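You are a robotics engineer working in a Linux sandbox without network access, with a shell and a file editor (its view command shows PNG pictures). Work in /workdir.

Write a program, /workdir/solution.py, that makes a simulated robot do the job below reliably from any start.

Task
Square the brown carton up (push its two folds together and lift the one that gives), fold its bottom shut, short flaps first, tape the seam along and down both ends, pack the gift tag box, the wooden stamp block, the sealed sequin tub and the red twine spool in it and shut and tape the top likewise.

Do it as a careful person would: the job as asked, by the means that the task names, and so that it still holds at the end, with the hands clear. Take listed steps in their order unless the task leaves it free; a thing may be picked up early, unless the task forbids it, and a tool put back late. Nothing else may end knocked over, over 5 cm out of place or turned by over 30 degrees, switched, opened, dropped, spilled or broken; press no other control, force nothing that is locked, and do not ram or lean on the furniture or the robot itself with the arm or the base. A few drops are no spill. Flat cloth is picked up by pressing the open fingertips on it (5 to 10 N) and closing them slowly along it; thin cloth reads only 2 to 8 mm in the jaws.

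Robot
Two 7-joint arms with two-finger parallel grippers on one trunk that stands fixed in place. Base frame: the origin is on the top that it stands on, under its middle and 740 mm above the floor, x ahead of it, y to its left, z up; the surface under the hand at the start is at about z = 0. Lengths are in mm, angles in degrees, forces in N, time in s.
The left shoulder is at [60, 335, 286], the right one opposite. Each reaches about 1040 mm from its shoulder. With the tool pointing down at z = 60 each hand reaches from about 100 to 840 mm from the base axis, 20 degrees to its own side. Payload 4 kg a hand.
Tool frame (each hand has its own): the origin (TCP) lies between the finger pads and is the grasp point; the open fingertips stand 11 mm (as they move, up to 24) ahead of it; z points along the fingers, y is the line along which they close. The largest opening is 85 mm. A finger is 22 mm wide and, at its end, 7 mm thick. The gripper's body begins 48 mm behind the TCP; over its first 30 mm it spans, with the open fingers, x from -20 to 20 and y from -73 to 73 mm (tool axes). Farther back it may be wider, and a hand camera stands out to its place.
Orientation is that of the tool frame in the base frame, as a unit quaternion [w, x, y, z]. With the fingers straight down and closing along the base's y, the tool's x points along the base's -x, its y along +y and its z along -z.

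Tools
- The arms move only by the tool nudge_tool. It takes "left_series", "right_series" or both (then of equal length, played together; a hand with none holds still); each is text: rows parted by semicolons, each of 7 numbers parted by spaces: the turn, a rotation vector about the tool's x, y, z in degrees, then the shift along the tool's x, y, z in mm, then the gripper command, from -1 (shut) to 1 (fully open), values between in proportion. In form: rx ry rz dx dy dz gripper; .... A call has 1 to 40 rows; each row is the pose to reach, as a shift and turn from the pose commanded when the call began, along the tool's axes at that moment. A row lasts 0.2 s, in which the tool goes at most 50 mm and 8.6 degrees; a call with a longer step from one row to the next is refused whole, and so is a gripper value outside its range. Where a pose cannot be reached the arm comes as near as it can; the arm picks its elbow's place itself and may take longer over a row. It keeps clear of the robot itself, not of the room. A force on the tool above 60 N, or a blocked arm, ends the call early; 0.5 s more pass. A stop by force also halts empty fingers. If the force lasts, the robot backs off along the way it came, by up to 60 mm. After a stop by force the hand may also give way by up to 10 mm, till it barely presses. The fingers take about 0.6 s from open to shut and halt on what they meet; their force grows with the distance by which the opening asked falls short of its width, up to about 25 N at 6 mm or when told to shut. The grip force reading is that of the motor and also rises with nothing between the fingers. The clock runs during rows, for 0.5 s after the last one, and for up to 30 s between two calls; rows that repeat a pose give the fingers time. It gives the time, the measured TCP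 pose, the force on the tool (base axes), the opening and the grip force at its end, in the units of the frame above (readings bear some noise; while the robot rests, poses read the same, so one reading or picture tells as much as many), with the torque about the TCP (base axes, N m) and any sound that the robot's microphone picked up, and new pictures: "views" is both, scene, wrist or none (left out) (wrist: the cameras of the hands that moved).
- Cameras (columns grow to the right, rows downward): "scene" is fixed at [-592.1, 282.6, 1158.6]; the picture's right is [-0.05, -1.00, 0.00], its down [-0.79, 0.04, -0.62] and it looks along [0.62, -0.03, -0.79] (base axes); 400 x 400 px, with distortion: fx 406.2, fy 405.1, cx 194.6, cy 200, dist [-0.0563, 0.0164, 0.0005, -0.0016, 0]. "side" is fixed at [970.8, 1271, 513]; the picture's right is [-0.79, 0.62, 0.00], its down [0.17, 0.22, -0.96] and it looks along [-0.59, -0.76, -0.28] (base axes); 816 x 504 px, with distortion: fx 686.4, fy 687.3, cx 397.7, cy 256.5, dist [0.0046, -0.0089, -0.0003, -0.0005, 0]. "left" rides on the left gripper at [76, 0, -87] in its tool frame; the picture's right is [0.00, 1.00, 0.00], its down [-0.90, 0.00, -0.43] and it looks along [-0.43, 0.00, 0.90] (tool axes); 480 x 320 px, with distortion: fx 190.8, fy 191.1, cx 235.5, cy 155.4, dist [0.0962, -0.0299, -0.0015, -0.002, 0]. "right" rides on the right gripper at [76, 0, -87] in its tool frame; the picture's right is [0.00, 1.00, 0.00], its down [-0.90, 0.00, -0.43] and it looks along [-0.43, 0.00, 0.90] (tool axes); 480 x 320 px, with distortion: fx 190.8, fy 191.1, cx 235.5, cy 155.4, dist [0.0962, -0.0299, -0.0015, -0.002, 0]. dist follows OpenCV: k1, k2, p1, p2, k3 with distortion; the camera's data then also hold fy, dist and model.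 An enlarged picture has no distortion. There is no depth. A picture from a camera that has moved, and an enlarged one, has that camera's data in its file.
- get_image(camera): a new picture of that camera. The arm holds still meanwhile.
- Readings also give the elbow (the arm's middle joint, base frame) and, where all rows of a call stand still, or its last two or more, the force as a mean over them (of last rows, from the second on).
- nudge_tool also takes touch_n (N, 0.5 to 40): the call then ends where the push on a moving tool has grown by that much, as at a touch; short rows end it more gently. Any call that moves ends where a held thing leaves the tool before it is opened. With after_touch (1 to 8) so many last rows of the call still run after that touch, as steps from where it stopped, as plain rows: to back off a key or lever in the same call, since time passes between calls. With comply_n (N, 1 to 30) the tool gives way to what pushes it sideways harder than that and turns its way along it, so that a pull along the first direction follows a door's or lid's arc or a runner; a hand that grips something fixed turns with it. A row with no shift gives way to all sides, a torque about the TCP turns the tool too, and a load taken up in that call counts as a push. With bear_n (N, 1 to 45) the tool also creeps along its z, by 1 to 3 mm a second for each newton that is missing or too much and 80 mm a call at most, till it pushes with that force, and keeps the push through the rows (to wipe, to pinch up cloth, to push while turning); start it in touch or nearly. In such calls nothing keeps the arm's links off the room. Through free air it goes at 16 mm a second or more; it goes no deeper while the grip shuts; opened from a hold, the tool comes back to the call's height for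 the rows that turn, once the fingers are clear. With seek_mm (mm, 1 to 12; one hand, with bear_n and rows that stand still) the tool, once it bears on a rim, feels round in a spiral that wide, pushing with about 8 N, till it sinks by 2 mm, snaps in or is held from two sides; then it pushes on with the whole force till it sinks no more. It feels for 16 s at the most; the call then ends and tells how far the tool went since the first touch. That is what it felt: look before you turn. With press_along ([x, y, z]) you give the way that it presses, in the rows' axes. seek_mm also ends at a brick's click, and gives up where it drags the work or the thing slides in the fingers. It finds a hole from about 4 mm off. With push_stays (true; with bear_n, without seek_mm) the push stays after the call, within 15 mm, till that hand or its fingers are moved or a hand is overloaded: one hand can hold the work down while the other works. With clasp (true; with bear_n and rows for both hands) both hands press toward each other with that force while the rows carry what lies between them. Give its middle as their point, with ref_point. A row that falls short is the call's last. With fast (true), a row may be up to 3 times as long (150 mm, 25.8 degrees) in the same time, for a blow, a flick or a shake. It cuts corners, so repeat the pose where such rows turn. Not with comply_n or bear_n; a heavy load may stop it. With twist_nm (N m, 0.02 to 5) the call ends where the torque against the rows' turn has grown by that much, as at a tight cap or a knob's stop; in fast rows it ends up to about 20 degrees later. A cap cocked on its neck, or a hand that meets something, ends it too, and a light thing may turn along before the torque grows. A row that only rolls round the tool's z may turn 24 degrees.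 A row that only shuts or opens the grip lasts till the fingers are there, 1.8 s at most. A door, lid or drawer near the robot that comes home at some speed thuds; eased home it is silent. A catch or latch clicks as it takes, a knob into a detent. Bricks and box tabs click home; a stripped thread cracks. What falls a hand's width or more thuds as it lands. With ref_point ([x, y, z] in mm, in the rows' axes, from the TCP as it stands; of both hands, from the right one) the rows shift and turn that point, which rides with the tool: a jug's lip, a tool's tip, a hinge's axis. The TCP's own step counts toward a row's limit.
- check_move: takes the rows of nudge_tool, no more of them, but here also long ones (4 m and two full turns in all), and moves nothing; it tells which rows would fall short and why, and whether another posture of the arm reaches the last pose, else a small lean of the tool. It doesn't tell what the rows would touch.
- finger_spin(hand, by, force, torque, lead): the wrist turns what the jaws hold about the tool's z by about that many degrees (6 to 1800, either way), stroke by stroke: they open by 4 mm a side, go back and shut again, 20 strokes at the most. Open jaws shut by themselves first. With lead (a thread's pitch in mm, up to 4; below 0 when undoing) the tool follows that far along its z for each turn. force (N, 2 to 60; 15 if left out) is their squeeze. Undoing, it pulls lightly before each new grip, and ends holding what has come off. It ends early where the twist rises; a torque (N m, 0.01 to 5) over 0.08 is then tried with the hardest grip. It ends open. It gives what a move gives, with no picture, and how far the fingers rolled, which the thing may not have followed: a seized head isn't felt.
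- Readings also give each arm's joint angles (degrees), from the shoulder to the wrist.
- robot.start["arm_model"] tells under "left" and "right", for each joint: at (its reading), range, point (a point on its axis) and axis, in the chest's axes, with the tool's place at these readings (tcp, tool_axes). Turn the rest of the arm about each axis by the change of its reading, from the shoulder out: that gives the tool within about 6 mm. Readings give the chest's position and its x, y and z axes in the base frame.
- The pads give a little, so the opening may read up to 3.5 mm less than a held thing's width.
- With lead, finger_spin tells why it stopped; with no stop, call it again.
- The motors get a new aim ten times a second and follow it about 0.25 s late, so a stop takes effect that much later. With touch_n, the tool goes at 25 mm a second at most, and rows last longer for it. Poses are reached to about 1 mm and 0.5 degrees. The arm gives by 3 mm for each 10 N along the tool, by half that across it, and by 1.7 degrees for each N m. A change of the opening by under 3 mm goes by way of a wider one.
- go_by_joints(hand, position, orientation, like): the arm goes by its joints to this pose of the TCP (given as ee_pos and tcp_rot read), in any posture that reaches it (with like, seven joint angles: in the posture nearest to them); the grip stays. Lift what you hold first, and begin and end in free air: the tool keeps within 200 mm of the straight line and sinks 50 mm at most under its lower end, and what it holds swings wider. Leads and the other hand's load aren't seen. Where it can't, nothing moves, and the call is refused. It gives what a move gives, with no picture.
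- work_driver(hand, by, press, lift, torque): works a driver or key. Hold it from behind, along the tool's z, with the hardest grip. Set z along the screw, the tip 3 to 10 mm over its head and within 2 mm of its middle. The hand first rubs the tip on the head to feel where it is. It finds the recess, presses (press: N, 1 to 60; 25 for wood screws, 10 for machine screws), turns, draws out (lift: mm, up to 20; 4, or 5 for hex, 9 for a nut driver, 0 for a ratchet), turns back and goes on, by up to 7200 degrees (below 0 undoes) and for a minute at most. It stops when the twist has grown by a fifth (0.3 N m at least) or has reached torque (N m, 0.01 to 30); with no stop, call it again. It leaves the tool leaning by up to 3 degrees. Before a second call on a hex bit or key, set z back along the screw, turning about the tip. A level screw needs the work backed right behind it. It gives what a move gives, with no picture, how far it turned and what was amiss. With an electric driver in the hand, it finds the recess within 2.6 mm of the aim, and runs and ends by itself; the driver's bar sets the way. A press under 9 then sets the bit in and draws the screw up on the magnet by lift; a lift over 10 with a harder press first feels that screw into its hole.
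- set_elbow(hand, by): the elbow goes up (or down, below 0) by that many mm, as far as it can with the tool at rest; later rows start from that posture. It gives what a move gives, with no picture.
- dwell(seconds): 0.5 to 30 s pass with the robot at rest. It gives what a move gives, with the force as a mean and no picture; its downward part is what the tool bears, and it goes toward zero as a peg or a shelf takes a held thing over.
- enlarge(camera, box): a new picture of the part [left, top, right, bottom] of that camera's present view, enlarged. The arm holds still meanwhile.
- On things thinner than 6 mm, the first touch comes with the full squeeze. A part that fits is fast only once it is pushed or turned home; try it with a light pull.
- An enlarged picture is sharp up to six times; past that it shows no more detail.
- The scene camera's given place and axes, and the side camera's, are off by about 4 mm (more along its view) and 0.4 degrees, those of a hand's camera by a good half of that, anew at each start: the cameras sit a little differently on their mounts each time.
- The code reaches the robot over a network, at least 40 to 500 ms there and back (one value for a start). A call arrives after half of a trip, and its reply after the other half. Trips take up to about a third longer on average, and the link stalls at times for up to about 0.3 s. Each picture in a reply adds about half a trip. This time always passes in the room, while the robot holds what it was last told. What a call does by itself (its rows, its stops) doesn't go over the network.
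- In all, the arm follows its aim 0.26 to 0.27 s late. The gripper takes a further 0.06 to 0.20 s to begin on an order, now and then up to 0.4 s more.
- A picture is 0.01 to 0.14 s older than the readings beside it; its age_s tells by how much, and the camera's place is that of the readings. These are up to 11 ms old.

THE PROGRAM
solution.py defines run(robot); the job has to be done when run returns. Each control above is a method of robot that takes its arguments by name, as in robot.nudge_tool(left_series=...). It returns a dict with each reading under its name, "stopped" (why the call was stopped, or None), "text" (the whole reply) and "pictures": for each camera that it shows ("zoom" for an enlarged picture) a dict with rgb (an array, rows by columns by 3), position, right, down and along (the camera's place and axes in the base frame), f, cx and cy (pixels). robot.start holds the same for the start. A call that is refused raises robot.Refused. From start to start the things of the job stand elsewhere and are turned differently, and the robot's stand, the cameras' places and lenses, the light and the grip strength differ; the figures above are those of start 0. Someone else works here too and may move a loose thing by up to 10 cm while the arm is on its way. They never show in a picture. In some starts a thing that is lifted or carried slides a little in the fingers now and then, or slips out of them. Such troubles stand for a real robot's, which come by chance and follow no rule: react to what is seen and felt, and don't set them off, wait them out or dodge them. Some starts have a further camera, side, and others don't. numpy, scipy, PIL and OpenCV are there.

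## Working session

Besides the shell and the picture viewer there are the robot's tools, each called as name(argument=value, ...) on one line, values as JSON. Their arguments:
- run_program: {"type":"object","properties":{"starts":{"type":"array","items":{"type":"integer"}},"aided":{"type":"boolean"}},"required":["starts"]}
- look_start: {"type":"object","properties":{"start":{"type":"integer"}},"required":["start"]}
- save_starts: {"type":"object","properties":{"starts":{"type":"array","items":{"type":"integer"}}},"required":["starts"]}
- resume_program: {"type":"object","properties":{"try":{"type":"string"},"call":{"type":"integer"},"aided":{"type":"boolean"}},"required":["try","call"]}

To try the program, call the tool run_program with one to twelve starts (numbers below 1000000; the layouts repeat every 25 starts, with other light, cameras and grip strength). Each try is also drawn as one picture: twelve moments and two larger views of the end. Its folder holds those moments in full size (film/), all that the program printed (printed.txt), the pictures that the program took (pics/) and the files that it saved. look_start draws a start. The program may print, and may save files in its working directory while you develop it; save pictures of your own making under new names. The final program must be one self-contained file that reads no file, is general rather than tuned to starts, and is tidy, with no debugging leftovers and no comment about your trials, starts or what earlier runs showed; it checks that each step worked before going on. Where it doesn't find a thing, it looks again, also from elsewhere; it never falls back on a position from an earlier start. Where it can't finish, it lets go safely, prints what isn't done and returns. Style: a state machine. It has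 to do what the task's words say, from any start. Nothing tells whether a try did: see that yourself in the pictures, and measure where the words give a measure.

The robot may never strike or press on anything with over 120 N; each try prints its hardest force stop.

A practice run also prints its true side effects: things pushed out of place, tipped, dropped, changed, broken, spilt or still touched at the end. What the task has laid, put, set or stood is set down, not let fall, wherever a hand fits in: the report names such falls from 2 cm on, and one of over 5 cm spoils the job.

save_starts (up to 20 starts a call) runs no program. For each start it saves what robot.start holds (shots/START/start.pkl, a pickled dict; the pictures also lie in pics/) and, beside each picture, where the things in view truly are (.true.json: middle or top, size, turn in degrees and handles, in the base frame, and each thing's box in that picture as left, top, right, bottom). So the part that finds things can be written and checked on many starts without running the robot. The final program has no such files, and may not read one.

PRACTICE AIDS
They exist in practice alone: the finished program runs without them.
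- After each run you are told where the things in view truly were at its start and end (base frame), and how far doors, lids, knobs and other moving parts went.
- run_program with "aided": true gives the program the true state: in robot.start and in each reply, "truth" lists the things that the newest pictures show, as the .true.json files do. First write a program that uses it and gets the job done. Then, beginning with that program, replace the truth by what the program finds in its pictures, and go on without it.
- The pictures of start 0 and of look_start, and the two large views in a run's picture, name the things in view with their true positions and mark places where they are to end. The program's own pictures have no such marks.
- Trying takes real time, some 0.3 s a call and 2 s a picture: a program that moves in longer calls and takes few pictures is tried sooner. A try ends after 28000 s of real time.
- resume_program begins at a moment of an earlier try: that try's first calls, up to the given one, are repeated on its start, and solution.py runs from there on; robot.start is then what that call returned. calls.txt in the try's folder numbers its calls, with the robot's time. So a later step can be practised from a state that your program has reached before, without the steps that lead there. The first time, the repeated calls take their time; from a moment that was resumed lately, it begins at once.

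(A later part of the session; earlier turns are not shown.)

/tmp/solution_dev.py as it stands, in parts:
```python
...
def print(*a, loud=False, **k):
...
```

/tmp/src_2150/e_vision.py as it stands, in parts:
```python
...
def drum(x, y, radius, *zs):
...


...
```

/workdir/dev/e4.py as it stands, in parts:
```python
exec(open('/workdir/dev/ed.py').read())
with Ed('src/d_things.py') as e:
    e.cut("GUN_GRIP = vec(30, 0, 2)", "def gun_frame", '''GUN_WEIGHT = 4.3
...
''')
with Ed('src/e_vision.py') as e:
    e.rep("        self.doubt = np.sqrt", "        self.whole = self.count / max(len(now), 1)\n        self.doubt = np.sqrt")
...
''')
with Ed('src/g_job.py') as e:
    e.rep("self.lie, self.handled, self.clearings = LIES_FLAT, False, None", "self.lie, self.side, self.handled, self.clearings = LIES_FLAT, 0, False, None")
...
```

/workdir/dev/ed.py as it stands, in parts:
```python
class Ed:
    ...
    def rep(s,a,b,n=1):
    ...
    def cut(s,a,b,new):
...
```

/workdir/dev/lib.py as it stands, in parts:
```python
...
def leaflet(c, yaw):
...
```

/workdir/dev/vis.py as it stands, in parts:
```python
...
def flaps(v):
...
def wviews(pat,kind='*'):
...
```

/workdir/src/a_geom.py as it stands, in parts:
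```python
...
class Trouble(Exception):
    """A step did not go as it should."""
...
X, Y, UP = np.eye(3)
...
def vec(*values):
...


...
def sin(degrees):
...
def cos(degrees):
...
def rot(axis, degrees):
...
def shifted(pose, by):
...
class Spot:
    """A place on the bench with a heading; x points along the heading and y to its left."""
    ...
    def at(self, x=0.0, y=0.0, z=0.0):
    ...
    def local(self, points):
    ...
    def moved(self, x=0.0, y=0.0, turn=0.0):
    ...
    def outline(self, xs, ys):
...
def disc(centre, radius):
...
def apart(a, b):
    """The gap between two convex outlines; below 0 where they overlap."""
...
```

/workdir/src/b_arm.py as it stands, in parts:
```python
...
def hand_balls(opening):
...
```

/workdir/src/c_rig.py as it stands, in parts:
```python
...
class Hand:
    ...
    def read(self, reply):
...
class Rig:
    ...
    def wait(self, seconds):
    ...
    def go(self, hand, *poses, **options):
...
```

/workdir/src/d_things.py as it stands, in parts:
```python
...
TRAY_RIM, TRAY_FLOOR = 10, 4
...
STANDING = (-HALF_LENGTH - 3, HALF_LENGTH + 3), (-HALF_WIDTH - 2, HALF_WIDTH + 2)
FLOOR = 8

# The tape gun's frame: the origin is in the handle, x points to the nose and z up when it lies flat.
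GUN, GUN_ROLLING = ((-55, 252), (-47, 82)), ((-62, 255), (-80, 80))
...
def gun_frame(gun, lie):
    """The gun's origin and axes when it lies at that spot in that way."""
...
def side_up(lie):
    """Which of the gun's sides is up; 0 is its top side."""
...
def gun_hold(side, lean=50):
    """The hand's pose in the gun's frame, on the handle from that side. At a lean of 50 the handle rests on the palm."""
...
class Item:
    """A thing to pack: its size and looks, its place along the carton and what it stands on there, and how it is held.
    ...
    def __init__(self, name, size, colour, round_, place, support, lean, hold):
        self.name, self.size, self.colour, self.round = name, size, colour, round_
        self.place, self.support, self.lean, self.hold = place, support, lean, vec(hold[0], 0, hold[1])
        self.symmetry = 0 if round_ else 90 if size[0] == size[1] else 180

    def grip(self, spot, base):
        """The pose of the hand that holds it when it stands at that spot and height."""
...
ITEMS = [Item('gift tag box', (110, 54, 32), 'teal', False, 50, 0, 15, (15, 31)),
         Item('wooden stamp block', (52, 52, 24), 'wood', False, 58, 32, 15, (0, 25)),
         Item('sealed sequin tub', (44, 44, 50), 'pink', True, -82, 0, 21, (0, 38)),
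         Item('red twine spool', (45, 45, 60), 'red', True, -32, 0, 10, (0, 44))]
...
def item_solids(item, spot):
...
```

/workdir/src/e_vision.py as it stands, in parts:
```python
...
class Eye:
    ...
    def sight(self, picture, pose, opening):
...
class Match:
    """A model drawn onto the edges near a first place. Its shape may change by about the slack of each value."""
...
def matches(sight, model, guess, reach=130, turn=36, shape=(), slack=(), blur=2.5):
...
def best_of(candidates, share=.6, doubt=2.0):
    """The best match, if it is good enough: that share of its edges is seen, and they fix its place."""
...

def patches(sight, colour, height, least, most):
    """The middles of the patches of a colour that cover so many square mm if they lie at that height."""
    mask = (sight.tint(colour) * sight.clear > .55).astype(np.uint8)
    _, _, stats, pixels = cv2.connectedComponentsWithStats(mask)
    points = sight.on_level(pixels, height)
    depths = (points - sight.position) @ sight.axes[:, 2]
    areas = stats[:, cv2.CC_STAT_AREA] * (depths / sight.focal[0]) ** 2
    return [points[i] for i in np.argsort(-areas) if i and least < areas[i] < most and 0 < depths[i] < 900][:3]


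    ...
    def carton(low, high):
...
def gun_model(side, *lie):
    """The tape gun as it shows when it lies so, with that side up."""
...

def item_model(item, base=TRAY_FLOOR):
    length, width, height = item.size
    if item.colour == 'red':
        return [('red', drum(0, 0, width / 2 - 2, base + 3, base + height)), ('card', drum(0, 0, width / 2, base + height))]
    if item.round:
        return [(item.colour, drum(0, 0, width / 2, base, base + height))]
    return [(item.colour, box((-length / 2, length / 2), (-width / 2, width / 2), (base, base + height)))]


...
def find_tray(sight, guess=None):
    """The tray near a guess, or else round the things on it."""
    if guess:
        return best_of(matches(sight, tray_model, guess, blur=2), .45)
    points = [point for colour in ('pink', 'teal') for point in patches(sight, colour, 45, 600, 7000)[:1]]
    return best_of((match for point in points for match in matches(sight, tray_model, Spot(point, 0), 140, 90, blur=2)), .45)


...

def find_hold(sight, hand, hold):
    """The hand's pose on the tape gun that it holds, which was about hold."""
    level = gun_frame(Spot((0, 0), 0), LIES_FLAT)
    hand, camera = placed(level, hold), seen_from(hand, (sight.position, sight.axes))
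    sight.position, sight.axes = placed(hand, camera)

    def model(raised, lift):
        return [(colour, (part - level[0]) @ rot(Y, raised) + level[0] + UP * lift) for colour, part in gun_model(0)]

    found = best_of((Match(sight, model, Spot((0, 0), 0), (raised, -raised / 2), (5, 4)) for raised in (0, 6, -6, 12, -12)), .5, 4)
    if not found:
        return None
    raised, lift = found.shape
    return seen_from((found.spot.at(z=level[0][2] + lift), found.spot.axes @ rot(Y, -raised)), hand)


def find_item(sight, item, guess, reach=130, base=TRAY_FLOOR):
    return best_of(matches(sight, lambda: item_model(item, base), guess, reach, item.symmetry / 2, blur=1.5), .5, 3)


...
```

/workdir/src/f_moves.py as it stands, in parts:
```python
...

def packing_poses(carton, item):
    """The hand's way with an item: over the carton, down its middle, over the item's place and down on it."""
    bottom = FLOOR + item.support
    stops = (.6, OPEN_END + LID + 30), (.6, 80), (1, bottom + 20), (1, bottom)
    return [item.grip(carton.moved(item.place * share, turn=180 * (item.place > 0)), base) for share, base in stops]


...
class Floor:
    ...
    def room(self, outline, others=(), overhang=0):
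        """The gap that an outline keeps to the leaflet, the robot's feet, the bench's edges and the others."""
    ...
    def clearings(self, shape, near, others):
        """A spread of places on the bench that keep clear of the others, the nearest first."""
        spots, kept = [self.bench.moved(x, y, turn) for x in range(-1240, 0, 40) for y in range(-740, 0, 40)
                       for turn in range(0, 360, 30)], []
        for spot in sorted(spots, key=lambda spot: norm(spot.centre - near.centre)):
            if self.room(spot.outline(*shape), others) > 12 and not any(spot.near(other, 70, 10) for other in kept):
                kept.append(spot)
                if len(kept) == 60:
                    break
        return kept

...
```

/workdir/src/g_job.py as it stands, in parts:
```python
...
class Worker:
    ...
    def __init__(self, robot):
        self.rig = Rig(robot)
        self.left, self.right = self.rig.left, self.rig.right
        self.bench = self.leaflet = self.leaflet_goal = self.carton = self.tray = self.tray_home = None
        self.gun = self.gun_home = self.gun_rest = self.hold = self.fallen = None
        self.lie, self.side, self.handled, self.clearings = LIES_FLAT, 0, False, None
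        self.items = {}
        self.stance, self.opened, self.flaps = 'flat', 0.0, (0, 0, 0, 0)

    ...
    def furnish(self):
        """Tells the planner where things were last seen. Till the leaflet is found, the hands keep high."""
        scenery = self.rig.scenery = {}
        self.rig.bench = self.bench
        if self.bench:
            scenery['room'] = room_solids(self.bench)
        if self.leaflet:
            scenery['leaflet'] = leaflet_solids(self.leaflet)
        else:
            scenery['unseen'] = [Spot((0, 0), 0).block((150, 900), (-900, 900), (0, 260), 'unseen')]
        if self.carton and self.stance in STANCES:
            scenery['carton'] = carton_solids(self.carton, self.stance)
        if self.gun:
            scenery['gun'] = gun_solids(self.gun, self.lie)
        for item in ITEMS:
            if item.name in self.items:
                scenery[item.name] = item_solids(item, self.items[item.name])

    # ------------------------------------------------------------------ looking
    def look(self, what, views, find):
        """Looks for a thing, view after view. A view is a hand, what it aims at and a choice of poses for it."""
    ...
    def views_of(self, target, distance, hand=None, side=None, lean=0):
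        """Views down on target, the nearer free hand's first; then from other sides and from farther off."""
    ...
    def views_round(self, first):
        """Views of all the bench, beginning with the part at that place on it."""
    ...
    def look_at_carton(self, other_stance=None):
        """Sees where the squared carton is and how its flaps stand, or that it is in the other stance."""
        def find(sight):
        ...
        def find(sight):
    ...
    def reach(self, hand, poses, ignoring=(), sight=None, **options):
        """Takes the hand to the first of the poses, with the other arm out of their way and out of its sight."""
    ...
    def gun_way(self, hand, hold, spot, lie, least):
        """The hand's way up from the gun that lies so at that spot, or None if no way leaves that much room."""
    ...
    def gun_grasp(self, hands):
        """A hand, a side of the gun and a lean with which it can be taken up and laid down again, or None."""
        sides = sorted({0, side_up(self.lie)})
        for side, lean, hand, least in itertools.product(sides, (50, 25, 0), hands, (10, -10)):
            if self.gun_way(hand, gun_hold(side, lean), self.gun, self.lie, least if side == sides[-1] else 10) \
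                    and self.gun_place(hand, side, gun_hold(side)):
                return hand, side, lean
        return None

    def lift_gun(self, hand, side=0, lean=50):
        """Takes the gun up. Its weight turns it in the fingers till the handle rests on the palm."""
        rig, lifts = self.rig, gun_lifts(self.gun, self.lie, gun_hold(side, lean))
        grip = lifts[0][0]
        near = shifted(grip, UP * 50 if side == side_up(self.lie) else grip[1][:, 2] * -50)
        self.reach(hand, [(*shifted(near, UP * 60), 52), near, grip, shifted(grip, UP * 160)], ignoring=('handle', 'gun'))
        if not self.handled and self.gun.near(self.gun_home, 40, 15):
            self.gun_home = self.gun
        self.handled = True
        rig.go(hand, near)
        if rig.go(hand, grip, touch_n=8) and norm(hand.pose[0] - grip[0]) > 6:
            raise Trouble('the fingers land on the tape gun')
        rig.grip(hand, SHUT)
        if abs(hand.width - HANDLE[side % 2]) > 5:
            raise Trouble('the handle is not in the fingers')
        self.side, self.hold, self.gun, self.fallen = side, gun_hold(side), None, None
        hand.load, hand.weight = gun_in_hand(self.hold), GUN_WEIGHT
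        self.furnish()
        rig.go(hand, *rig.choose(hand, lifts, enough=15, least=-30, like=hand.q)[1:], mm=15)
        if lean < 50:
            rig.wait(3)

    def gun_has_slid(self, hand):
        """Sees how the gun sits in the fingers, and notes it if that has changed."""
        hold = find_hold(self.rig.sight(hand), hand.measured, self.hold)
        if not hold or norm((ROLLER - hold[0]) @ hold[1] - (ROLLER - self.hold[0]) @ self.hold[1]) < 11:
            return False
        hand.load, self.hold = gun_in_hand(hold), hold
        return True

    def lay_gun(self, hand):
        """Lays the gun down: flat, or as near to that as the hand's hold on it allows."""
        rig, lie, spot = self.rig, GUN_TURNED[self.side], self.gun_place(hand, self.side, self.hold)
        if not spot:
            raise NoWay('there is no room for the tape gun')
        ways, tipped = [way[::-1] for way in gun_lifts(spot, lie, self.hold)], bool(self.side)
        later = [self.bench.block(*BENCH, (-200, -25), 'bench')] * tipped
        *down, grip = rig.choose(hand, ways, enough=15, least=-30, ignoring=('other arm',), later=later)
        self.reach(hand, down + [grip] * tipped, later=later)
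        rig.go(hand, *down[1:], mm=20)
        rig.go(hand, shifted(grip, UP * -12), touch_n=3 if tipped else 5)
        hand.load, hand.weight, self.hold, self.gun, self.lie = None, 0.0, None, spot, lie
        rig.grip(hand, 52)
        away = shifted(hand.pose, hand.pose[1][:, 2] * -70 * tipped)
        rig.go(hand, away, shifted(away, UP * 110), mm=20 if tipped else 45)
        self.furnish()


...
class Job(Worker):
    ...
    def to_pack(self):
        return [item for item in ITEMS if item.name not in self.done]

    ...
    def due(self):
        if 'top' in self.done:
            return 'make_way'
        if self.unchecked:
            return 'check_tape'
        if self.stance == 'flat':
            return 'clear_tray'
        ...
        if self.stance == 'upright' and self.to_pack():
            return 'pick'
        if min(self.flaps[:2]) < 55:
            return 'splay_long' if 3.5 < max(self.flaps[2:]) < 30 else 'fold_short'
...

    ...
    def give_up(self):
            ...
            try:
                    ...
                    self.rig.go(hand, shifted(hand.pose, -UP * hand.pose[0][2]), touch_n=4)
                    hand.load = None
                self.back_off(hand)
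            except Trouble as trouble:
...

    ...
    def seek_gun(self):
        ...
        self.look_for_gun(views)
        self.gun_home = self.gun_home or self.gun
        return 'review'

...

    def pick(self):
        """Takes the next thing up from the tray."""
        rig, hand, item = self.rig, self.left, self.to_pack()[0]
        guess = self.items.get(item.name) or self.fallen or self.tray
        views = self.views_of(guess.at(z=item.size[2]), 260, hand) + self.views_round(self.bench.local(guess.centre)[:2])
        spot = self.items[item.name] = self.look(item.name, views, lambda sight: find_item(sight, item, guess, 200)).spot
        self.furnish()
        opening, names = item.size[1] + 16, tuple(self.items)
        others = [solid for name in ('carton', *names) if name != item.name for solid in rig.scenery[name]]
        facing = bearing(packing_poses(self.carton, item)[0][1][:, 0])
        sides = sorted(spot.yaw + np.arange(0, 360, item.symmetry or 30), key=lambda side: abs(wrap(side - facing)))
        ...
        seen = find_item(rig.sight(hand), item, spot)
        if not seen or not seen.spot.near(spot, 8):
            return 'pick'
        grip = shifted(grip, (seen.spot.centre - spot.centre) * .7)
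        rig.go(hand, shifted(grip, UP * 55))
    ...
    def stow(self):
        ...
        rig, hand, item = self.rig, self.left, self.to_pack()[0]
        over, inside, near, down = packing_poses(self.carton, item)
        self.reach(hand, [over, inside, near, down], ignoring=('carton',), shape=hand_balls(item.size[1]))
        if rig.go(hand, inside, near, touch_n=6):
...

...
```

```bash
cd /workdir && cat dev/overlay.py; cat dev/sum.sh
```

```text
# ================================================================ development overlay
import pickle, os, time
from PIL import Image
np.set_printoptions(precision=1, suppress=True, linewidth=170)
DEV = dict(n=0, truth={}, shots=0, job=None, t=0, fresh={}, entered=['setup'], rss=0)
import builtins
def print(*a, loud=False, **k):
    if _mock() or loud or (a and isinstance(a[0], str) and not a[0].startswith(('#', '==', ' ')) and ': ' in a[0]): builtins.print(*a)
    if not _mock():
        with open('log.txt', 'a') as f: builtins.print(*a, file=f)
def uv(p): return vec((p[0]+p[1])/2**.5,(p[0]-p[1])/2**.5,p[2])
def _note(r):
    if r.get('truth'): DEV['fresh']={t['name']:t for t in r['truth']}; DEV['truth'].update(DEV['fresh'])
_call = Rig.call
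def call(self, control, **k):
    DEV['n'] += 1
    r = _call(self, control, **k); _note(r); DEV['t'] = r.get('t', DEV['t'])
    if control == 'get_image' and not _mock():
        h = getattr(self, k['camera']); j = DEV['job']
        pickle.dump(dict(kind=DEV['entered'][-1], view=r['pictures'][h.name], truth=DEV['fresh'], all=DEV['truth'], hand=h.name, pose=h.measured, width=h.width, slips=list(h.eye.slips),
                         args={k: _code(v) for k, v in vars(j).items() if k not in ('rig', 'left', 'right')}), open('w%03d_%s.pkl' % (DEV['n'], DEV['entered'][-1]), 'wb'))
    if control in ('nudge_tool', 'go_by_joints', 'dwell', 'set_elbow') and VERBOSE:
        extra = ' | '.join(l for l in r['text'].split('\n') if l and not l.startswith(('t:', 'left_', 'right_', 'chest', 'pictures', 'left joints', 'right joints', 'hardest', 'stops so')))
        extra = extra.replace('the force on the tool changed by as much as was asked', 'touch').split('; the commanded')[0] + (' heard' + extra.split('heard')[1] if 'heard' in extra and '; the commanded' in extra else '')
        for h in (self.left, self.right):
            if h.name + '_series' in k or k.get('hand') == h.name or control == 'dwell':
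                print('#%d t%.0f %s %s' % (DEV['n'], DEV['t'], control[0], h.name[0]), uv(h.measured[0]), 'F', uv(h.force), 'w%.0f' % h.width, np.round(h.q).astype(int), 'oF %s' % uv(o.force) if norm((o := self.left if h is self.right else self.right).force) > 2.5 and o.name + '_series' not in k else '', extra[:200]); extra = ''
    return r
Rig.call = call
def _code(v):
    if isinstance(v, Spot): return ('spot', v.centre.tolist(), v.yaw)
    if isinstance(v, dict): return {k: _code(x) for k, x in v.items() if k != 'clearings'}
    if isinstance(v, list) and v and isinstance(v[0], Spot): return None
    return v
def _decode(v):
    if isinstance(v, tuple) and v and isinstance(v[0], str) and v[0] == 'spot': return Spot(v[1], v[2])
    if isinstance(v, dict): return {k: _decode(x) for k, x in v.items()}
    return v
def brief():
    out = []
    for n, t in sorted(DEV['fresh'].items()):
        if 'now' in t:
            if abs(t['now']) > 1.5 and 'back wall' not in n and 'right wall' not in n: out.append('%s=%g' % (n.replace('brown carton ', '').replace(' flap', '').replace('bottom', 'B').replace('top', 'T'), t['now']))
        elif n == 'brown carton': out.append('carton %s yaw %d tilt %d' % (np.round(uv(t['centre'])).astype(int).tolist(), t['yaw'], t['tilt']))
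    print('    truth:', ', '.join(out))
def snap(name, P=None, size=520, cam=None):
    job = DEV['job']; rig = job.rig
    if _mock(): return
    cams = DEV['cams']; cam = cam if cam in cams else 'side' if 'side' in cams else 'scene'; c = cams[cam]
    P = STATION.at(z=130) if P is None else P
    d = P - c['position']; z = d @ c['along']; u = vec(c['cx'] + c['f'] * (d @ c['right']) / z, c['cy'] + c['f'] * (d @ c['down']) / z)
    H, W = {'scene': (400, 400), 'side': (504, 816)}[cam]; r = min(size / 2 * c['f'] / z, H / 2); a = W / H
    u = np.clip(u, [r * a, r], [W - r * a, H - r])
    p = rig.call('enlarge', camera=cam, box=[int(x) for x in (u[0] - r * a, u[1] - r, u[0] + r * a, u[1] + r)])['pictures']['zoom']
    Image.fromarray(p['rgb']).save('s%03d_%s.png' % (DEV['n'], name)); brief()
_enter = Job.enter
def enter(self, state):
    DEV['job'] = self
    memory = dict(state=state, n=DEV['n'], truth=DEV['truth'], job={k: _code(v) for k, v in vars(self).items() if k not in ('rig', 'left', 'right', 'floor')},
                  slips={h.name: h.eye.slips for h in (self.left, self.right)}, hands={h.name: (h.pose, h.opening, h.load, h.weight) for h in (self.left, self.right)})
    if not _mock(): pickle.dump(memory, open('mem%03d_%s.pkl' % (DEV['n'], state), 'wb'))
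    print('== %s at call %d, t %.0f cpu %.0f' % (state, DEV['n'], DEV['t'], time.process_time()))
    DEV['rss'] = __import__('resource').getrusage(0).ru_maxrss // 1000
    DEV['entered'] = DEV.get('entered', []) + [state]
    if STOP and DEV['entered'].count(STOP[0]) >= STOP[1]:
        snap('end')
        return None
    if not _mock() and DEV['truth'] and state in ('tape', 'put_gun_down', 'stow') and (self.left.load is not None or self.right.weight):
        h = self.right if self.right.weight else self.left; self.rig.call('get_image', camera=h.name)
        for n, t in DEV['fresh'].items():
            if 'gun' in n and 'handles' in t: print('    in hand', (vec(*t['handles'][0]) - h.measured[0]) @ h.measured[1], (vec(*t['centre']) - h.measured[0]) @ h.measured[1], 'planned', -self.hold[0] @ self.hold[1], (vec(91, 17, 1) - self.hold[0]) @ self.hold[1])
            elif state == 'stow' and n == self.to_pack()[0].name: print('    in hand', (vec(*t['centre']) - h.measured[0]) @ h.measured[1], t['tilt'])
    if state == 'recover':
        DEV['troubles'] = DEV.get('troubles', 0) + 1; snap('trouble')
        if DEV['troubles'] >= TRIES: return None
    return _enter(self, state)
Job.enter = enter
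def _spot(name, turn=0):
    t = DEV['truth'][name]; return Spot(t['centre'], t['yaw'] + turn)
def _mock(): return DEV.get('mock', False)
def _diff(a, name, turn=0, period=360):
    if name not in DEV['fresh']: return ''
    t = DEV['truth'][name]; b = Spot(t['handles'][0], t['yaw']) if 'gun' in name or 'dispenser' in name else _spot(name, turn)
    return 'err %s' % np.r_[b.local(a.centre)[:2], wrap(a.yaw - b.yaw, period or 1)]
_look = Worker.look
def look(self, what, views, find):
    n = DEV['n']; found = r = _look(self, what, views, find); stance = None
    if isinstance(r, tuple): r, stance = r
    if isinstance(r, Match) and not _mock():
        e = ''
        if stance and 'brown carton' in DEV['fresh']:
            t = DEV['truth']['brown carton']; s = Spot(t['centre'], r.spot.yaw + wrap(t['yaw'] - r.spot.yaw, 180))
            s = s.moved(-75 * cos(DEV['truth'].get('brown carton left wall', {}).get('now', 90)), {'bottom up': -77, 'upright': 77}.get(stance, 0))
            e = 'err %s' % np.r_[s.local(r.spot.centre)[:2], wrap(r.spot.yaw - s.yaw)]
        elif what == 'carton': e = _diff(r.spot, 'brown carton', 180)
        elif what == 'tray': e = _diff(r.spot, 'order tray', 0, 180)
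        elif what == 'leaflet': e = _diff(r.spot, 'carton leaflet', 180)
        elif what == 'tape gun': e = ''.join(_diff(r.spot, n) for n in DEV['fresh'] if 'gun' in n or 'dispenser' in n)
        elif what in DEV['fresh']: e = _diff(r.spot, what, 0, next(i for i in ITEMS if i.name == what).symmetry)
        print('    seen', what, stance or '', uv(r.spot.centre)[:2], 'yaw %.1f' % r.spot.yaw, r.shape if len(r.shape) else '', 'share %.2f n %d' % (r.share, r.count), e)
        if what == 'carton': brief()
    return found
Worker.look = look
def run(robot):
    DEV['mock'] = type(robot).__name__ == 'Mock'
    if RESUME:
        start, memory = pickle.loads(bytes.fromhex(RESUME)); robot.start.setdefault('arm_model', start['arm_model'])
        DEV['cams'] = start['pictures']
    else:
        DEV['cams'] = robot.start['pictures']
        if not _mock(): pickle.dump(dict(arm_model=robot.start['arm_model'], pictures={k: {a: b for a, b in c.items() if a != 'rgb'} for k, c in robot.start['pictures'].items()}), open('start.pkl', 'wb'))
    _note(robot.start); job = DEV['job'] = Job(robot); state = 'survey'
    if RESUME:
        vars(job).update(_decode(memory['job'])); DEV['n'] = memory['n']; DEV['truth'] = memory['truth']; state = STATE or memory['state']
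        for h in (job.left, job.right):
            h.pose, h.opening, h.load, h.weight = memory['hands'][h.name]; h.read(robot.start)
            if h.weight: job.hold = job.hold or GUN_GRIP; h.load = gun_in_hand(job.hold)
            h.eye.slips = memory.get('slips', {}).get(h.name, h.eye.slips)
        job.leaflet_goal = job.leaflet_goal or job.leaflet
        job.gun_home = job.gun_home or job.gun
        if job.gun_rest and job.gun_rest.near(job.gun_home, 1): job.gun_rest = None; job.handled = True
        if job.stance != 'flat' and 'square' not in job.done: job.done.insert(0, 'square')
        job.furnish()
    if 'SETUP' in globals(): state = SETUP(job) or state
    job.run(state)
    print('== over at call %d, t %.0f' % (DEV['n'], DEV['t']), DEV['entered'][-1], 'MB', DEV['rss'], 'cpu %.0f' % time.process_time(), loud=True)
#!/bin/bash
# sum.sh run : the log without moves
for r in "$@"; do grep -v '^#' /workdir/runs/$r/log.txt | grep -v 'truth:' | sed 's/  */ /g; s/\[ /[/g; s/ \]/]/g; s/ at call /@/; s/, t [0-9]* cpu [0-9]*//; s/^ seen//; s/share //; s/== review@[0-9]*//; s/'"'"'rip'"'"', /r/g' | tr '\n' ' ' | sed 's/== /\n/g' | cut -c1-${W:-330}; echo; done
```

```bash
cd /workdir && python3 - <<'E'
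exec(open('/workdir/dev/ed.py').read())
with Ed('src/e_vision.py') as e:
    e.rep('''def find_hold(sight, hand, hold):
    """The hand's pose on the tape gun that it holds, which was about hold."""
    level = gun_frame(Spot((0, 0), 0), LIES_FLAT)
''','''def find_hold(sight, hand, side, hold):
    """The hand's pose on the tape gun that it holds from that side, which was about hold."""
    lie = 90 * side, 0, 0
    level, parts = gun_frame(Spot((0, 0), 0), lie), gun_model(side, *lie)
''')
    e.rep('''for colour, part in gun_model(0)]

    found = best_of((Match(sight, model, Spot((0, 0), 0), (raised, -raised / 2), (5, 4)) for raised in (0, 6, -6, 12, -12)), .5, 4)
''','''for colour, part in parts]

    found = best_of((Match(sight, model, Spot((30 - 30 * cos(raised), 0), 0), (raised, -30 * sin(raised)), (5, 4))
                     for raised in range(-12, 50 if side else 13, 6)), .5, 4)
''')
    e.rep("found.spot.axes @ rot(Y, -raised)), hand)","found.spot.axes @ rot(Y, -raised) @ level[1]), hand)")
with Ed('src/g_job.py') as e:
    e.rep('''        sides = sorted({0, side_up(self.lie)})
        for side, lean, hand, least in itertools.product(sides, (50, 25, 0), hands, (10, -10)):
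            if self.gun_way(hand, gun_hold(side, lean), self.gun, self.lie, least if side == sides[-1] else 10) \\
''','''        upper = side_up(self.lie)
        grasps = [(0, 36), (0, 20)] * bool(upper) + [(upper, lean) for lean in (50, 25, 0)]
        for (side, lean), hand, least in itertools.product(grasps, hands, (10, -10)):
            if self.gun_way(hand, gun_hold(side, lean), self.gun, self.lie, least if side == upper else 10) \\
''')
    e.rep('''        if lean < 50:
            rig.wait(3)
''','''        if side:
            rig.wait(3)
            self.gun_has_slid(hand)
''')
    e.rep("find_hold(self.rig.sight(hand), hand.measured, self.hold)","find_hold(self.rig.sight(hand), hand.measured, self.side, self.hold)")
    e.rep("rig.go(hand, shifted(grip, UP * -12), touch_n=3 if tipped else 5)","rig.go(hand, shifted(grip, UP * -50), touch_n=3 if tipped else 5)")
with Ed('src/f_moves.py') as e:
    e.rep("if self.room(spot.outline(*shape), others) > 12 and not","if self.room(spot.outline(*shape), others, -30) > 12 and not")
E
python3 - <<'E'
exec(open('/workdir/dev/vis.py').read())
for v in wviews('076_start117','put_gun_down')+wviews('075_start117','put_gun_down'):
    if v['width']>50: continue
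    side=v['args']['side']; t=v['all']['teal tape gun']; P,R=v['pose']
    hold=find_hold(v['s'],v['pose'],side,gun_hold(side))
    print(v['tag'],side,'true',(vec(*t['handles'][0])-P)@R,(vec(*t['centre'])-P)@R,'seen',hold and (-hold[0]@hold[1],(vec(91,17,1)-hold[0])@hold[1]))
E
```

```text
076s117:456 3 true [-28.4  -0.3   4. ] [62.1 -0.6 30.8] seen (array([-29.7,  -0.7,  -5.2]), array([57.8, -2.2, 25. ]))
076s117:509 3 true [-21.1  -0.  -18.2] [24.1  0.3 65.3] seen (array([-15.3,   1. , -23.3]), array([26.2, -0.8, 59.4]))
076s117:511 3 true [-21.1  -0.  -18.2] [23.1  0.3 65.6] seen (array([-15. ,   1.2, -23.6]), array([25.8, -0.7, 59.4]))
075s117:371 0 true [-22.6   0.4 -25.4] [ 37.5 -16.6  46.3] seen (array([-20.3,   0.8, -24.7]), array([ 38.1, -15.3,  45.3]))
075s117:398 0 true [-23.6  -0.  -25.1] [ 38.1 -16.5  46.2] seen (array([-20.6,   0.6, -23.8]), array([ 38.1, -15.7,  45.8]))
```

```bash
cd /workdir; for r in runs/06[5-9]_* runs/07[01]_*; do n=$(grep -c "" $r/printed.txt); echo "$r: $(grep -v '^==' $r/printed.txt | sort | uniq -c | sort -rn | head -4 | tr -s ' ' | tr '\n' ';' | cut -c1-260)"; done; grep -h -A1 "^== stow" runs/07[01]_*/log.txt | grep "in hand" | awk '{print}' | sort | uniq | awk 'NR%4==0' | head -24; grep -h "^set\|^width" runs/07[01]_*/log.txt | awk '{printf "%s %s %s | ", $1,$2,substr($3,1,5)}' | cut -c1-2500
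```

```text
runs/065_start113:  2 survey: cannot find the bench;
runs/066_start100:  1 seek_gun: cannot find the tape gun; 1 seek_gun: a pose is out of reach;
runs/066_start101: 
runs/066_start102: 
runs/066_start104:  2 shift_leaflet: no hand can take hold of the leaflet;
runs/066_start105:  2 shift_leaflet: no hand can take hold of the leaflet;
runs/066_start106: 
runs/066_start107: 
runs/066_start108: 
runs/066_start116: 
runs/066_start118: 
runs/066_start122: 
runs/066_start123: 
runs/067_start100:  1 square_up: no free way for the right arm; 1 place_flat: stopped in row 2 (right hand): the force on the tool passed its limit at 82 N (the readings are from after the stop);
runs/067_start104:  1 clear_tray: the fingers land on something beside the rim;
runs/067_start105: 
runs/067_start106: 
runs/067_start111:  1 place_flat: no free way for the right arm; 1 hold_seam: the load slipped out of the fingers;
runs/067_start113:  1 square_up: go_by_joints was refused: it found no way there; nothing moved; 1 square_up: a pose is out of reach;
runs/068_start111: 
runs/069_start111: 
runs/070_start100: 
runs/070_start101: 
runs/070_start102: 
runs/070_start103:  1 clear_tray: the fingers land on something beside the rim;
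runs/070_start107: 
runs/070_start108:  4 hold_seam: no free way for the right arm;
runs/070_start109: 
runs/070_start110: 
runs/070_start112: 
runs/070_start113: 
runs/070_start122: 
runs/070_start123: 
runs/071_start101: 
runs/071_start108:  1 check_tape: the tape is not seen all along the top seam and down its ends;
runs/071_start113: 
runs/071_start114: 
runs/071_start115: 
runs/071_start116:  1 place_flat: no free way for the right arm;
runs/071_start117:  3 seek_gun: cannot find the tape gun; 1 hold_seam: the load slipped out of the fingers;
runs/071_start118:  3 square_up: stopped in row 22 (right hand): the arm was blocked; 1 square_up: the left hand cannot get there;
runs/071_start119: 
runs/071_start120: 
runs/071_start121: 
runs/071_start122:  2 seek_gun: cannot find the tape gun; 1 take_gun: the load slipped out of the fingers; 1 hold_seam: the load slipped out of the fingers; 1 check_tape: the tape is not seen all along the top seam and down its ends;
    in hand [ 1.   0.8 15.8] 0
    in hand [ 1.2 -0.8 13.2] 0
    in hand [ 2.   0.2 13.8] 0
    in hand [ 2.7  0.5 11.6] 1
    in hand [ 3.3  0.1 14.4] 0
    in hand [ 3.8  1.  11.7] 0
    in hand [ 4.   0.3 12.8] 0
    in hand [ 4.2 -0.4 10.7] 0
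    in hand [ 4.6 -0.4 11.9] 0
    in hand [ 4.9 -0.4 13.3] 1
    in hand [ 5.5 -0.1 11.8] 1
    in hand [ 6.8 -0.1 12.8] 0
    in hand [-0.6  0.1 14.7] 0
    in hand [-0.9 -0.1 14.5] 0
    in hand [-10.5  -0.6  18.4] 0
    in hand [-11.4   0.6  17.4] 0
    in hand [-11.7  -0.1  18.1] 0
    in hand [-12.7   0.3  19.4] 0
    in hand [-3.1  0.2 13.4] 0
    in hand [-9.7  0.1 20.6] 0
width 53.0  | set True -0.60 | width 51.9  | set True -0.59 | width 43.5  | set True -0.5 | width 44.8  | set True -0.60 | width 53.0  | set True 1.0 | width 52.3  | set True 1.0 | width 42.9  | set True 0.600 | width 44.6  | set True -1.70 | width 52.9  | set True 0.700 | width 52.2  | set True -1.39 | width 43.8  | set True 0.399 | width 44.7  | set True 0.5 | width 53.1  | set True -0.79 | width 52.2  | set True 0.599 | width 43.6  | set True -1.10 | width 45.0  | set True 0.100 | width 53.3  | set True -1.5 | width 52.2  | set True -1.79 | width 43.8  | set True -0.10 | width 44.8  | set True 0.399 | width 52.0  | set True 0.5 | width 51.7  | set True 0.599 | width 43.4  | set True 1.200 | width 44.9  | set True -1.79 | width 52.8  | set True -0.89 | width 52.1  | set True -1.20 | width 43.1  | set True 0.100 | width 44.7  | set True -1.39 | width 53.0  | set True -0.60 | width 52.1  | set True -1.10 | width 42.6  | set True -1.10 | width 44.8  | set True -1.10 | width 53.2  | set True -1.39 | width 52.2  | set True -2.60 | width 43.3  | set True 0.200 | width 44.9  | set True 0.0 | width 52.7  | set True -0.79 | width 51.8  | set True 1.599 | width 43.3  | set True -1.0 | width 44.9  | set True -1.0 | width 52.6  | set True -0.79 | width 52.1  | set True -0.5 | width 43.8  | set True 0.100 | width 44.9  | set True -0.39 | width 53.1  | set True -0.79 | width 52.0  | set True -0.29 | width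 43.6  | set True -1.10 | width 44.5  | set True -0.89 | width 52.6  | set True -0.89 | width 51.9  | set True 2.900 | width 43.1  | set True 0.700 | width 44.8  | set True 1.700 | width 53.1  | set True 0.200 | width 52.3  | set True 1.200 | width 42.9  | set True 1.399 | width 44.5  | set True -1.20 | width 52.9  | set True -0.5 | width 51.9  | set True 0.299 | width 43.4  | set True 1.0 | width 44.9  | set True 0.899 | width 52.9  | set True -0.89 | width 52.1  | set True 3.0 | width 43.1  | set True 0.100 | width 44.6  | set True 0.0 | width 53.4  | set True 1.100 | width 51.8  | set True -1.29 | width 43.3  | set True -1.20 | width 44.9  | set True 0.700 | width 53.0  | set True 2.5 | width 52.1  | set True -1.39 | width 43.2  | set True 1.399 | width 44.3  | set True -0.70 | width 52.8  | set True -2.0 | width 52.1  | set True -0.09 | width 42.7  | set True -2.10 | width 45.0  | set True -0.10 | width 53.5  | set True -1.29 | width 52.2  | set True -0.90 | width 43.0  | set True 0.0 | width 44.6  | set True -0.29 | 
```

```bash
cd /workdir && cat src/a_geom.py | sed -n 1,210p
```

```text
"""Squares a flat carton up, shuts and tapes its bottom, packs four things in it and shuts and tapes its top.

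The job is a state machine (class Job). Each state looks first, acts, checks what came of it and names the
next state. Lengths are in mm, angles in degrees, forces in N; places are in the robot's base frame.
"""
import collections
import functools
import itertools
import math
import re

import cv2
import numpy as np
from scipy.spatial.transform import Rotation


class Trouble(Exception):
    """A step did not go as it should."""


class NoWay(Trouble):
    """An arm cannot get to where it is wanted."""


# ---------------------------------------------------------------------------------------------- geometry

X, Y, UP = np.eye(3)
norm = np.linalg.norm


def vec(*values):
    return np.array(values, float)


def unit(v):
    return np.asarray(v, float) / norm(v)


def sin(degrees):
    return math.sin(math.radians(degrees))


def cos(degrees):
    return math.cos(math.radians(degrees))


def wrap(degrees, period=360):
    return (degrees + period / 2) % period - period / 2


def heading(degrees):
    return vec(cos(degrees), sin(degrees), 0)


def bearing(v):
    return math.degrees(math.atan2(v[1], v[0]))


def rot(axis, degrees):
    return Rotation.from_rotvec(unit(axis) * degrees, degrees=True).as_matrix()


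def turn_between(a, b):
    """The rotation vector, in a's axes, that takes orientation a to b."""
    return Rotation.from_matrix(a.T @ b).as_rotvec(degrees=True)


def axes(z, x):
    """The orientation with this z axis whose x axis is nearest to x."""
    z = unit(z)
    x = unit(x - z * (x @ z))
    return np.column_stack([x, np.cross(z, x), z])


def leaning(toward, angle, camera=None):
    """Fingers down, the hand leaning toward a level direction, its camera on that side or on the one given."""
    return axes(-UP * cos(angle) - toward * sin(angle), toward if camera is None else camera)


def step_count(a, b, mm, deg):
    return max(1, math.ceil(max(norm(b[0] - a[0]) / mm, norm(turn_between(a[1], b[1])) / deg)))


def steps(a, b, count):
    """So many even steps from pose a, which is left out, to pose b."""
    turn = turn_between(a[1], b[1])
    return [(a[0] + (b[0] - a[0]) * t, a[1] @ Rotation.from_rotvec(turn * t, degrees=True).as_matrix())
            for t in np.arange(1, count + 1) / count]


def track(poses):
    """The poses with steps between them."""
    return [poses[0]] + [step for a, b in zip(poses, poses[1:]) for step in steps(a, b, step_count(a, b, 45, 15))]


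def sweep(first, last, step=6):
    return np.linspace(first, last, int(abs(last - first) / step) + 2)


def shifted(pose, by):
    return (pose[0] + by, *pose[1:])


def placed(frame, pose):
    """The pose that is given in the frame."""
    return frame[0] + frame[1] @ pose[0], frame[1] @ pose[1]


def seen_from(frame, pose):
    """The pose as it is given in the frame."""
    return (pose[0] - frame[0]) @ frame[1], frame[1].T @ pose[1]


class Spot:
    """A place on the bench with a heading; x points along the heading and y to its left."""

    def __init__(self, centre, yaw):
        self.centre = vec(centre[0], centre[1], 0)
        self.yaw = float(yaw)
        self.x, self.y = heading(yaw), heading(yaw + 90)
        self.axes = np.column_stack([self.x, self.y, UP])

    def at(self, x=0.0, y=0.0, z=0.0):
        return self.centre + self.x * x + self.y * y + UP * z

    def place(self, points):
        return self.centre + np.asarray(points, float) @ self.axes.T

    def local(self, points):
        return (points - self.centre) @ self.axes

    def moved(self, x=0.0, y=0.0, turn=0.0):
        return Spot(self.at(x, y), self.yaw + turn)

    def near(self, other, mm, deg=360):
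        return norm(self.centre - other.centre) <= mm and abs(wrap(self.yaw - other.yaw)) <= deg

    def toward(self, other, share):
        return Spot(self.centre + (other.centre - self.centre) * share, self.yaw + wrap(other.yaw - self.yaw) * share)

    def along_with(self, before, rider):
        """Where a rider comes to lie when its carrier moves from before to here."""
        return Spot(self.place(before.local(rider.centre)), rider.yaw + self.yaw - before.yaw)

    def outline(self, xs, ys):
        return self.place([[xs[0], ys[0], 0], [xs[1], ys[0], 0], [xs[1], ys[1], 0], [xs[0], ys[1], 0]])[:, :2]

    def block(self, xs, ys, zs, name):
        middle = self.at(np.mean(xs), np.mean(ys), np.mean(zs))
        return Block(middle, vec(np.ptp(xs), np.ptp(ys), np.ptp(zs)) / 2, self.axes, name)


class Solid:
    """An obstacle. It gives its distance from points, and tells which of the balls round an arm it can meet."""

    meets = slice(2, None)


class Block(Solid):
    def __init__(self, centre, half, orientation, name):
        self.centre, self.half, self.orientation, self.name = centre, half, orientation, name

    def distance(self, points):
        beyond = np.abs((points - self.centre) @ self.orientation) - self.half
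        return norm(np.maximum(beyond, 0), axis=-1) + np.minimum(beyond.max(-1), 0)


class Rod(Solid):
    def __init__(self, a, b, radius, name):
        self.a, self.span, self.radius, self.name = vec(*a), vec(*b) - a, radius, name

    def distance(self, points):
        offset = points - self.a
        along = np.clip(offset @ self.span / (self.span @ self.span), 0, 1)
        return norm(offset - along[..., None] * self.span, axis=-1) - self.radius


class Balls(Solid):
    def __init__(self, centres, radii, name, meets=Solid.meets):
        self.centres, self.radii, self.name, self.meets = centres, radii, name, meets

    def distance(self, points):
        square = (points ** 2).sum(-1)[..., None] - 2 * points @ self.centres.T + (self.centres ** 2).sum(-1)
        return (np.sqrt(np.maximum(square, 0)) - self.radii).min(-1)


def box(xs, ys, zs):
    return vec(*itertools.product(xs, ys, zs))


def drum(x, y, radius, *zs):
    return vec(*[vec(x, y, z) + heading(angle) * radius for z in zs for angle in range(0, 360, 20)])


def disc(centre, radius):
    return np.array([centre[:2] + heading(angle)[:2] * radius for angle in range(0, 360, 30)])


def hull(points):
    return cv2.convexHull(np.asarray(points, np.float32))[:, 0].astype(float)


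def apart(a, b):
    """The gap between two convex outlines; below 0 where they overlap."""
    edges = np.r_[a - np.roll(a, 1, 0), b - np.roll(b, 1, 0)]
    normals = edges[:, ::-1] * [1, -1] / norm(edges, axis=1, keepdims=True)
    a, b = a @ normals.T, b @ normals.T
    return np.maximum(a.min(0) - b.max(0), b.min(0) - a.max(0)).max()
```

```bash
cd /workdir && sed -i 's/self\.fallen/self.lost/g' src/g_job.py && python3 - <<'E'
exec(open('/workdir/dev/ed.py').read())
with Ed('src/d_things.py') as e:
    e.rep("FLOOR = 8\n","FLOOR, CEILING = 8, 103                 # of the room in the upright carton\n")
    e.rep('''        self.symmetry = 0 if round_ else 90 if size[0] == size[1] else 180
''','''        self.symmetry = 180 if size[0] != size[1] else 0 if round_ else 90

    def toppled(self):
        """The same thing on its side."""
        length, width, height = self.size
        return Item(self.name, (length, height, width), self.colour, self.round, self.place, self.support, self.lean,
                    (self.hold[0], width - 10))
''')
with Ed('src/e_vision.py') as e:
    e.rep('''    if item.colour == 'red':
        return [(''','''    if item.round and item.symmetry:
        rim = 2.5 * (item.colour == 'red')
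        body = drum(0, 0, length / 2 - rim, rim - width / 2, width / 2 - rim)
        return [(item.colour, body @ rot(X, 90) + UP * (base + height / 2))]
    if item.colour == 'red':
        return [(''')
    e.rep('''def find_item(sight, item, guess, reach=130, base=TRAY_FLOOR):
    return best_of(matches(sight, lambda: item_model(item, base), guess, reach, item.symmetry / 2, blur=1.5), .5, 3)
''','''def find_item(sight, item, guess, reach=130):
    return best_of(matches(sight, lambda: item_model(item), guess, reach, item.symmetry / 2, blur=1.5), .5, 3)


def find_fallen(sight, item, possible):
    """An item by a patch of its colour at a possible place, upright or on its side. Gives the match and the item so."""
    points = [point for point in patches(sight, item.colour, 35, 700, 9000, 8) if possible(point)]
    finds = [(find_item(sight, lie, Spot(point, 0), 40), lie) for point in points for lie in (item, item.toppled())]
    return max(((found, lie) for found, lie in finds if found and found.share > .6), key=lambda find: find[0].share, default=None)
''')
    e.rep("def item_model(item, base=TRAY_FLOOR):\n    length, width, height = item.size\n","def item_model(item):\n    (length, width, height), base = item.size, TRAY_FLOOR\n")
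    e.rep("def patches(sight, colour, height, least, most):","def patches(sight, colour, height, least, most, count=3):")
    e.rep("and 0 < depths[i] < 900][:3]","and 0 < depths[i] < 900][:count]")
    e.rep("patches(sight, colour, 45, 600, 7000)[:1]]","patches(sight, colour, 45, 600, 7000, 1)]")
with Ed('src/f_moves.py') as e:
    e.rep('''def packing_poses(carton, item):
    """The hand's way with an item: over the carton, down its middle, over the item's place and down on it."""
''','''def packing_poses(carton, item, place):
    """The hand's way with an item: over the carton, down its middle, over that place along it and down on it."""
''')
    e.rep("carton.moved(item.place * share, turn=180 * (item.place > 0))","carton.moved(place * share, turn=180 * (place > 0))")
with Ed('src/g_job.py') as e:
    e.rep("        self.items = {}\n","        self.goods, self.items = {item.name: item for item in ITEMS}, {}     # how each stands, and where\n")
    e.rep('''        for item in ITEMS:
            if item.name in self.items:
                scenery[item.name] = item_solids(item, self.items[item.name])
''','''        for name, spot in self.items.items():
            scenery[name] = item_solids(self.goods[name], spot)
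''')
    e.rep("return [item for item in ITEMS if item.name not in self.done]","return [item for item in self.goods.values() if item.name not in self.done]")
    e.rep("            return 'pick'\n        if min(self.flaps[:2])","            return 'seek_item' if self.lost else 'pick'\n        if min(self.flaps[:2])")
    e.rep("        self.gun_home = self.gun_home or self.gun\n","        self.gun_home, self.lost = self.gun_home or self.gun, None\n")
    e.rep("self.side, self.hold, self.gun, self.lost = side, gun_hold(side), None, None","self.side, self.hold, self.gun = side, gun_hold(side), None")
    e.rep('''    def pick(self):
        """Takes the next thing up from the tray."""
        rig, hand, item = self.rig, self.left, self.to_pack()[0]
        guess = self.items.get(item.name) or self.lost or self.tray
        views = self.views_of(guess.at(z=item.size[2]), 260, hand) + self.views_round(self.bench.local(guess.centre)[:2])
        spot = self.items[item.name] = self.look(item.name, views, lambda sight: find_item(sight, item, guess, 200)).spot
        self.furnish()
''','''    def seek_item(self):
        """Looks for the next thing, which has fallen or is not where it was. If it fell into the carton, it stays."""
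        name, inside = self.to_pack()[0].name, self.carton.outline(*STANDING)
        item = next(item for item in ITEMS if item.name == name)
        others = self.gun.outline(*GUN), self.leaflet.outline((-200, 200), (-55, 90))

        def possible(point):
            return self.bench.local(point)[:2].max() < 0 and all(apart(disc(point, 1), other) > 0 for other in others)

        fell_in = apart(disc(self.lost.centre, 1), inside) < 0
        views = self.views_of(self.lost.centre, 400)
        if not fell_in:
            views += self.views_round(self.bench.local(self.lost.centre)[:2])
        try:
            found, self.goods[name] = self.look(name, views, lambda sight: find_fallen(sight, item, possible))
            self.items[name], fell_in = found.spot, apart(disc(found.spot.centre, 1), inside) < 0
        except Trouble:
            if not fell_in:
                raise
        if fell_in:
            self.items.pop(name, None)
            self.done.append(name)
        self.lost = None
        self.furnish()
        return 'review'

    def pick(self):
        """Takes the next thing up from the tray."""
        rig, hand, item = self.rig, self.left, self.to_pack()[0]
        guess = self.lost = self.items.get(item.name) or self.tray
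        views = self.views_of(guess.at(z=item.size[2]), 260, hand)
        spot = self.items[item.name] = self.look(item.name, views, lambda sight: find_item(sight, item, guess, 200)).spot
        self.furnish()
''')
    e.rep("packing_poses(self.carton, item)[0][1][:, 0])","packing_poses(self.carton, item, item.place)[0][1][:, 0])")
    e.rep('''        if not seen or not seen.spot.near(spot, 8):
            return 'pick'
''','''        if not seen or not seen.spot.near(spot, 8):
            return 'pick'
''')
    e.cut('''        over, inside, near, down = packing_poses(self.carton, item)
''','''        hand.load = None
        rig.grip(hand, item.size[1] + 12)''','''        for place in (item.place, item.place, *[x for x in (-70, 70, -20, 20) if abs(x) + item.size[0] / 2 < 100]):
            over, inside, near, down = packing_poses(self.carton, item, place)
            self.reach(hand, [over, inside, near, down], ignoring=('carton',), shape=hand_balls(item.size[1]))
            touched = rig.go(hand, inside, near, touch_n=6) or rig.go(hand, shifted(down, UP * -(14 + item.support)), touch_n=4)
            print('set', touched, hand.measured[0][2] - down[0][2])
            if touched and hand.measured[0][2] - item.hold[2] + item.size[2] < CEILING:
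                break
            rig.go(hand, shifted(hand.pose, UP * 20), over, mm=25)
            self.look_at_carton()
        else:
            raise Trouble(f'the {item.name} does not come to stand')
''')
E
cat dev/ed.py; grep -n "def stow" -A24 src/g_job.py; ls runs/071_start121/mem*pick* runs/071_start121/mem*stow*
```

```text
class Ed:
    def __init__(s,f): s.f='/workdir/'+f; s.s=open(s.f).read()
    def rep(s,a,b,n=1):
        assert s.s.count(a)==n or (n==0 and a in s.s),(a,s.s.count(a)); s.s=s.s.replace(a,b); return s
    def cut(s,a,b,new):
        i=s.s.index(a); j=s.s.index(b,i) if b else len(s.s); s.s=s.s[:i]+new+s.s[j:]; return s
    def __enter__(s): return s
    def __exit__(s,t,*a):
        if t is None: open(s.f,'w').write(s.s)
974:    def stow(self):
975-        """Sets the thing that the left hand holds down in the carton."""
976-        rig, hand, item = self.rig, self.left, self.to_pack()[0]
977-        for place in (item.place, item.place, *[x for x in (-70, 70, -20, 20) if abs(x) + item.size[0] / 2 < 100]):
978-            over, inside, near, down = packing_poses(self.carton, item, place)
979-            self.reach(hand, [over, inside, near, down], ignoring=('carton',), shape=hand_balls(item.size[1]))
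980-            touched = rig.go(hand, inside, near, touch_n=6) or rig.go(hand, shifted(down, UP * -(14 + item.support)), touch_n=4)
981-            print('set', touched, hand.measured[0][2] - down[0][2])
982-            if touched and hand.measured[0][2] - item.hold[2] + item.size[2] < CEILING:
983-                break
984-            rig.go(hand, shifted(hand.pose, UP * 20), over, mm=25)
985-            self.look_at_carton()
986-        else:
987-            raise Trouble(f'the {item.name} does not come to stand')
988-        hand.load = None
989-        rig.grip(hand, item.size[1] + 12)
990-        rig.go(hand, shifted(hand.pose, UP * 45), inside, over, mm=25)
991-        self.done.append(item.name)
992-        return 'review'
993-
994-    def make_way(self):
995-        """Slides the finished carton off the tray's own place, until it is seen to be."""
996-        carton, tray = self.look_at_carton(), self.tray.outline(*TRAY)
997-        goal = self.floor.nearest_free(STANDING, carton, [hull(np.r_[tray, self.tray_home.outline(*TRAY)])])
998-        if goal.near(carton, 8, 8):
runs/071_start121/mem256_pick.pkl
runs/071_start121/mem265_stow.pkl
runs/071_start121/mem276_pick.pkl
runs/071_start121/mem284_stow.pkl
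runs/071_start121/mem294_pick.pkl
runs/071_start121/mem303_stow.pkl
runs/071_start121/mem312_pick.pkl
runs/071_start121/mem321_stow.pkl
```

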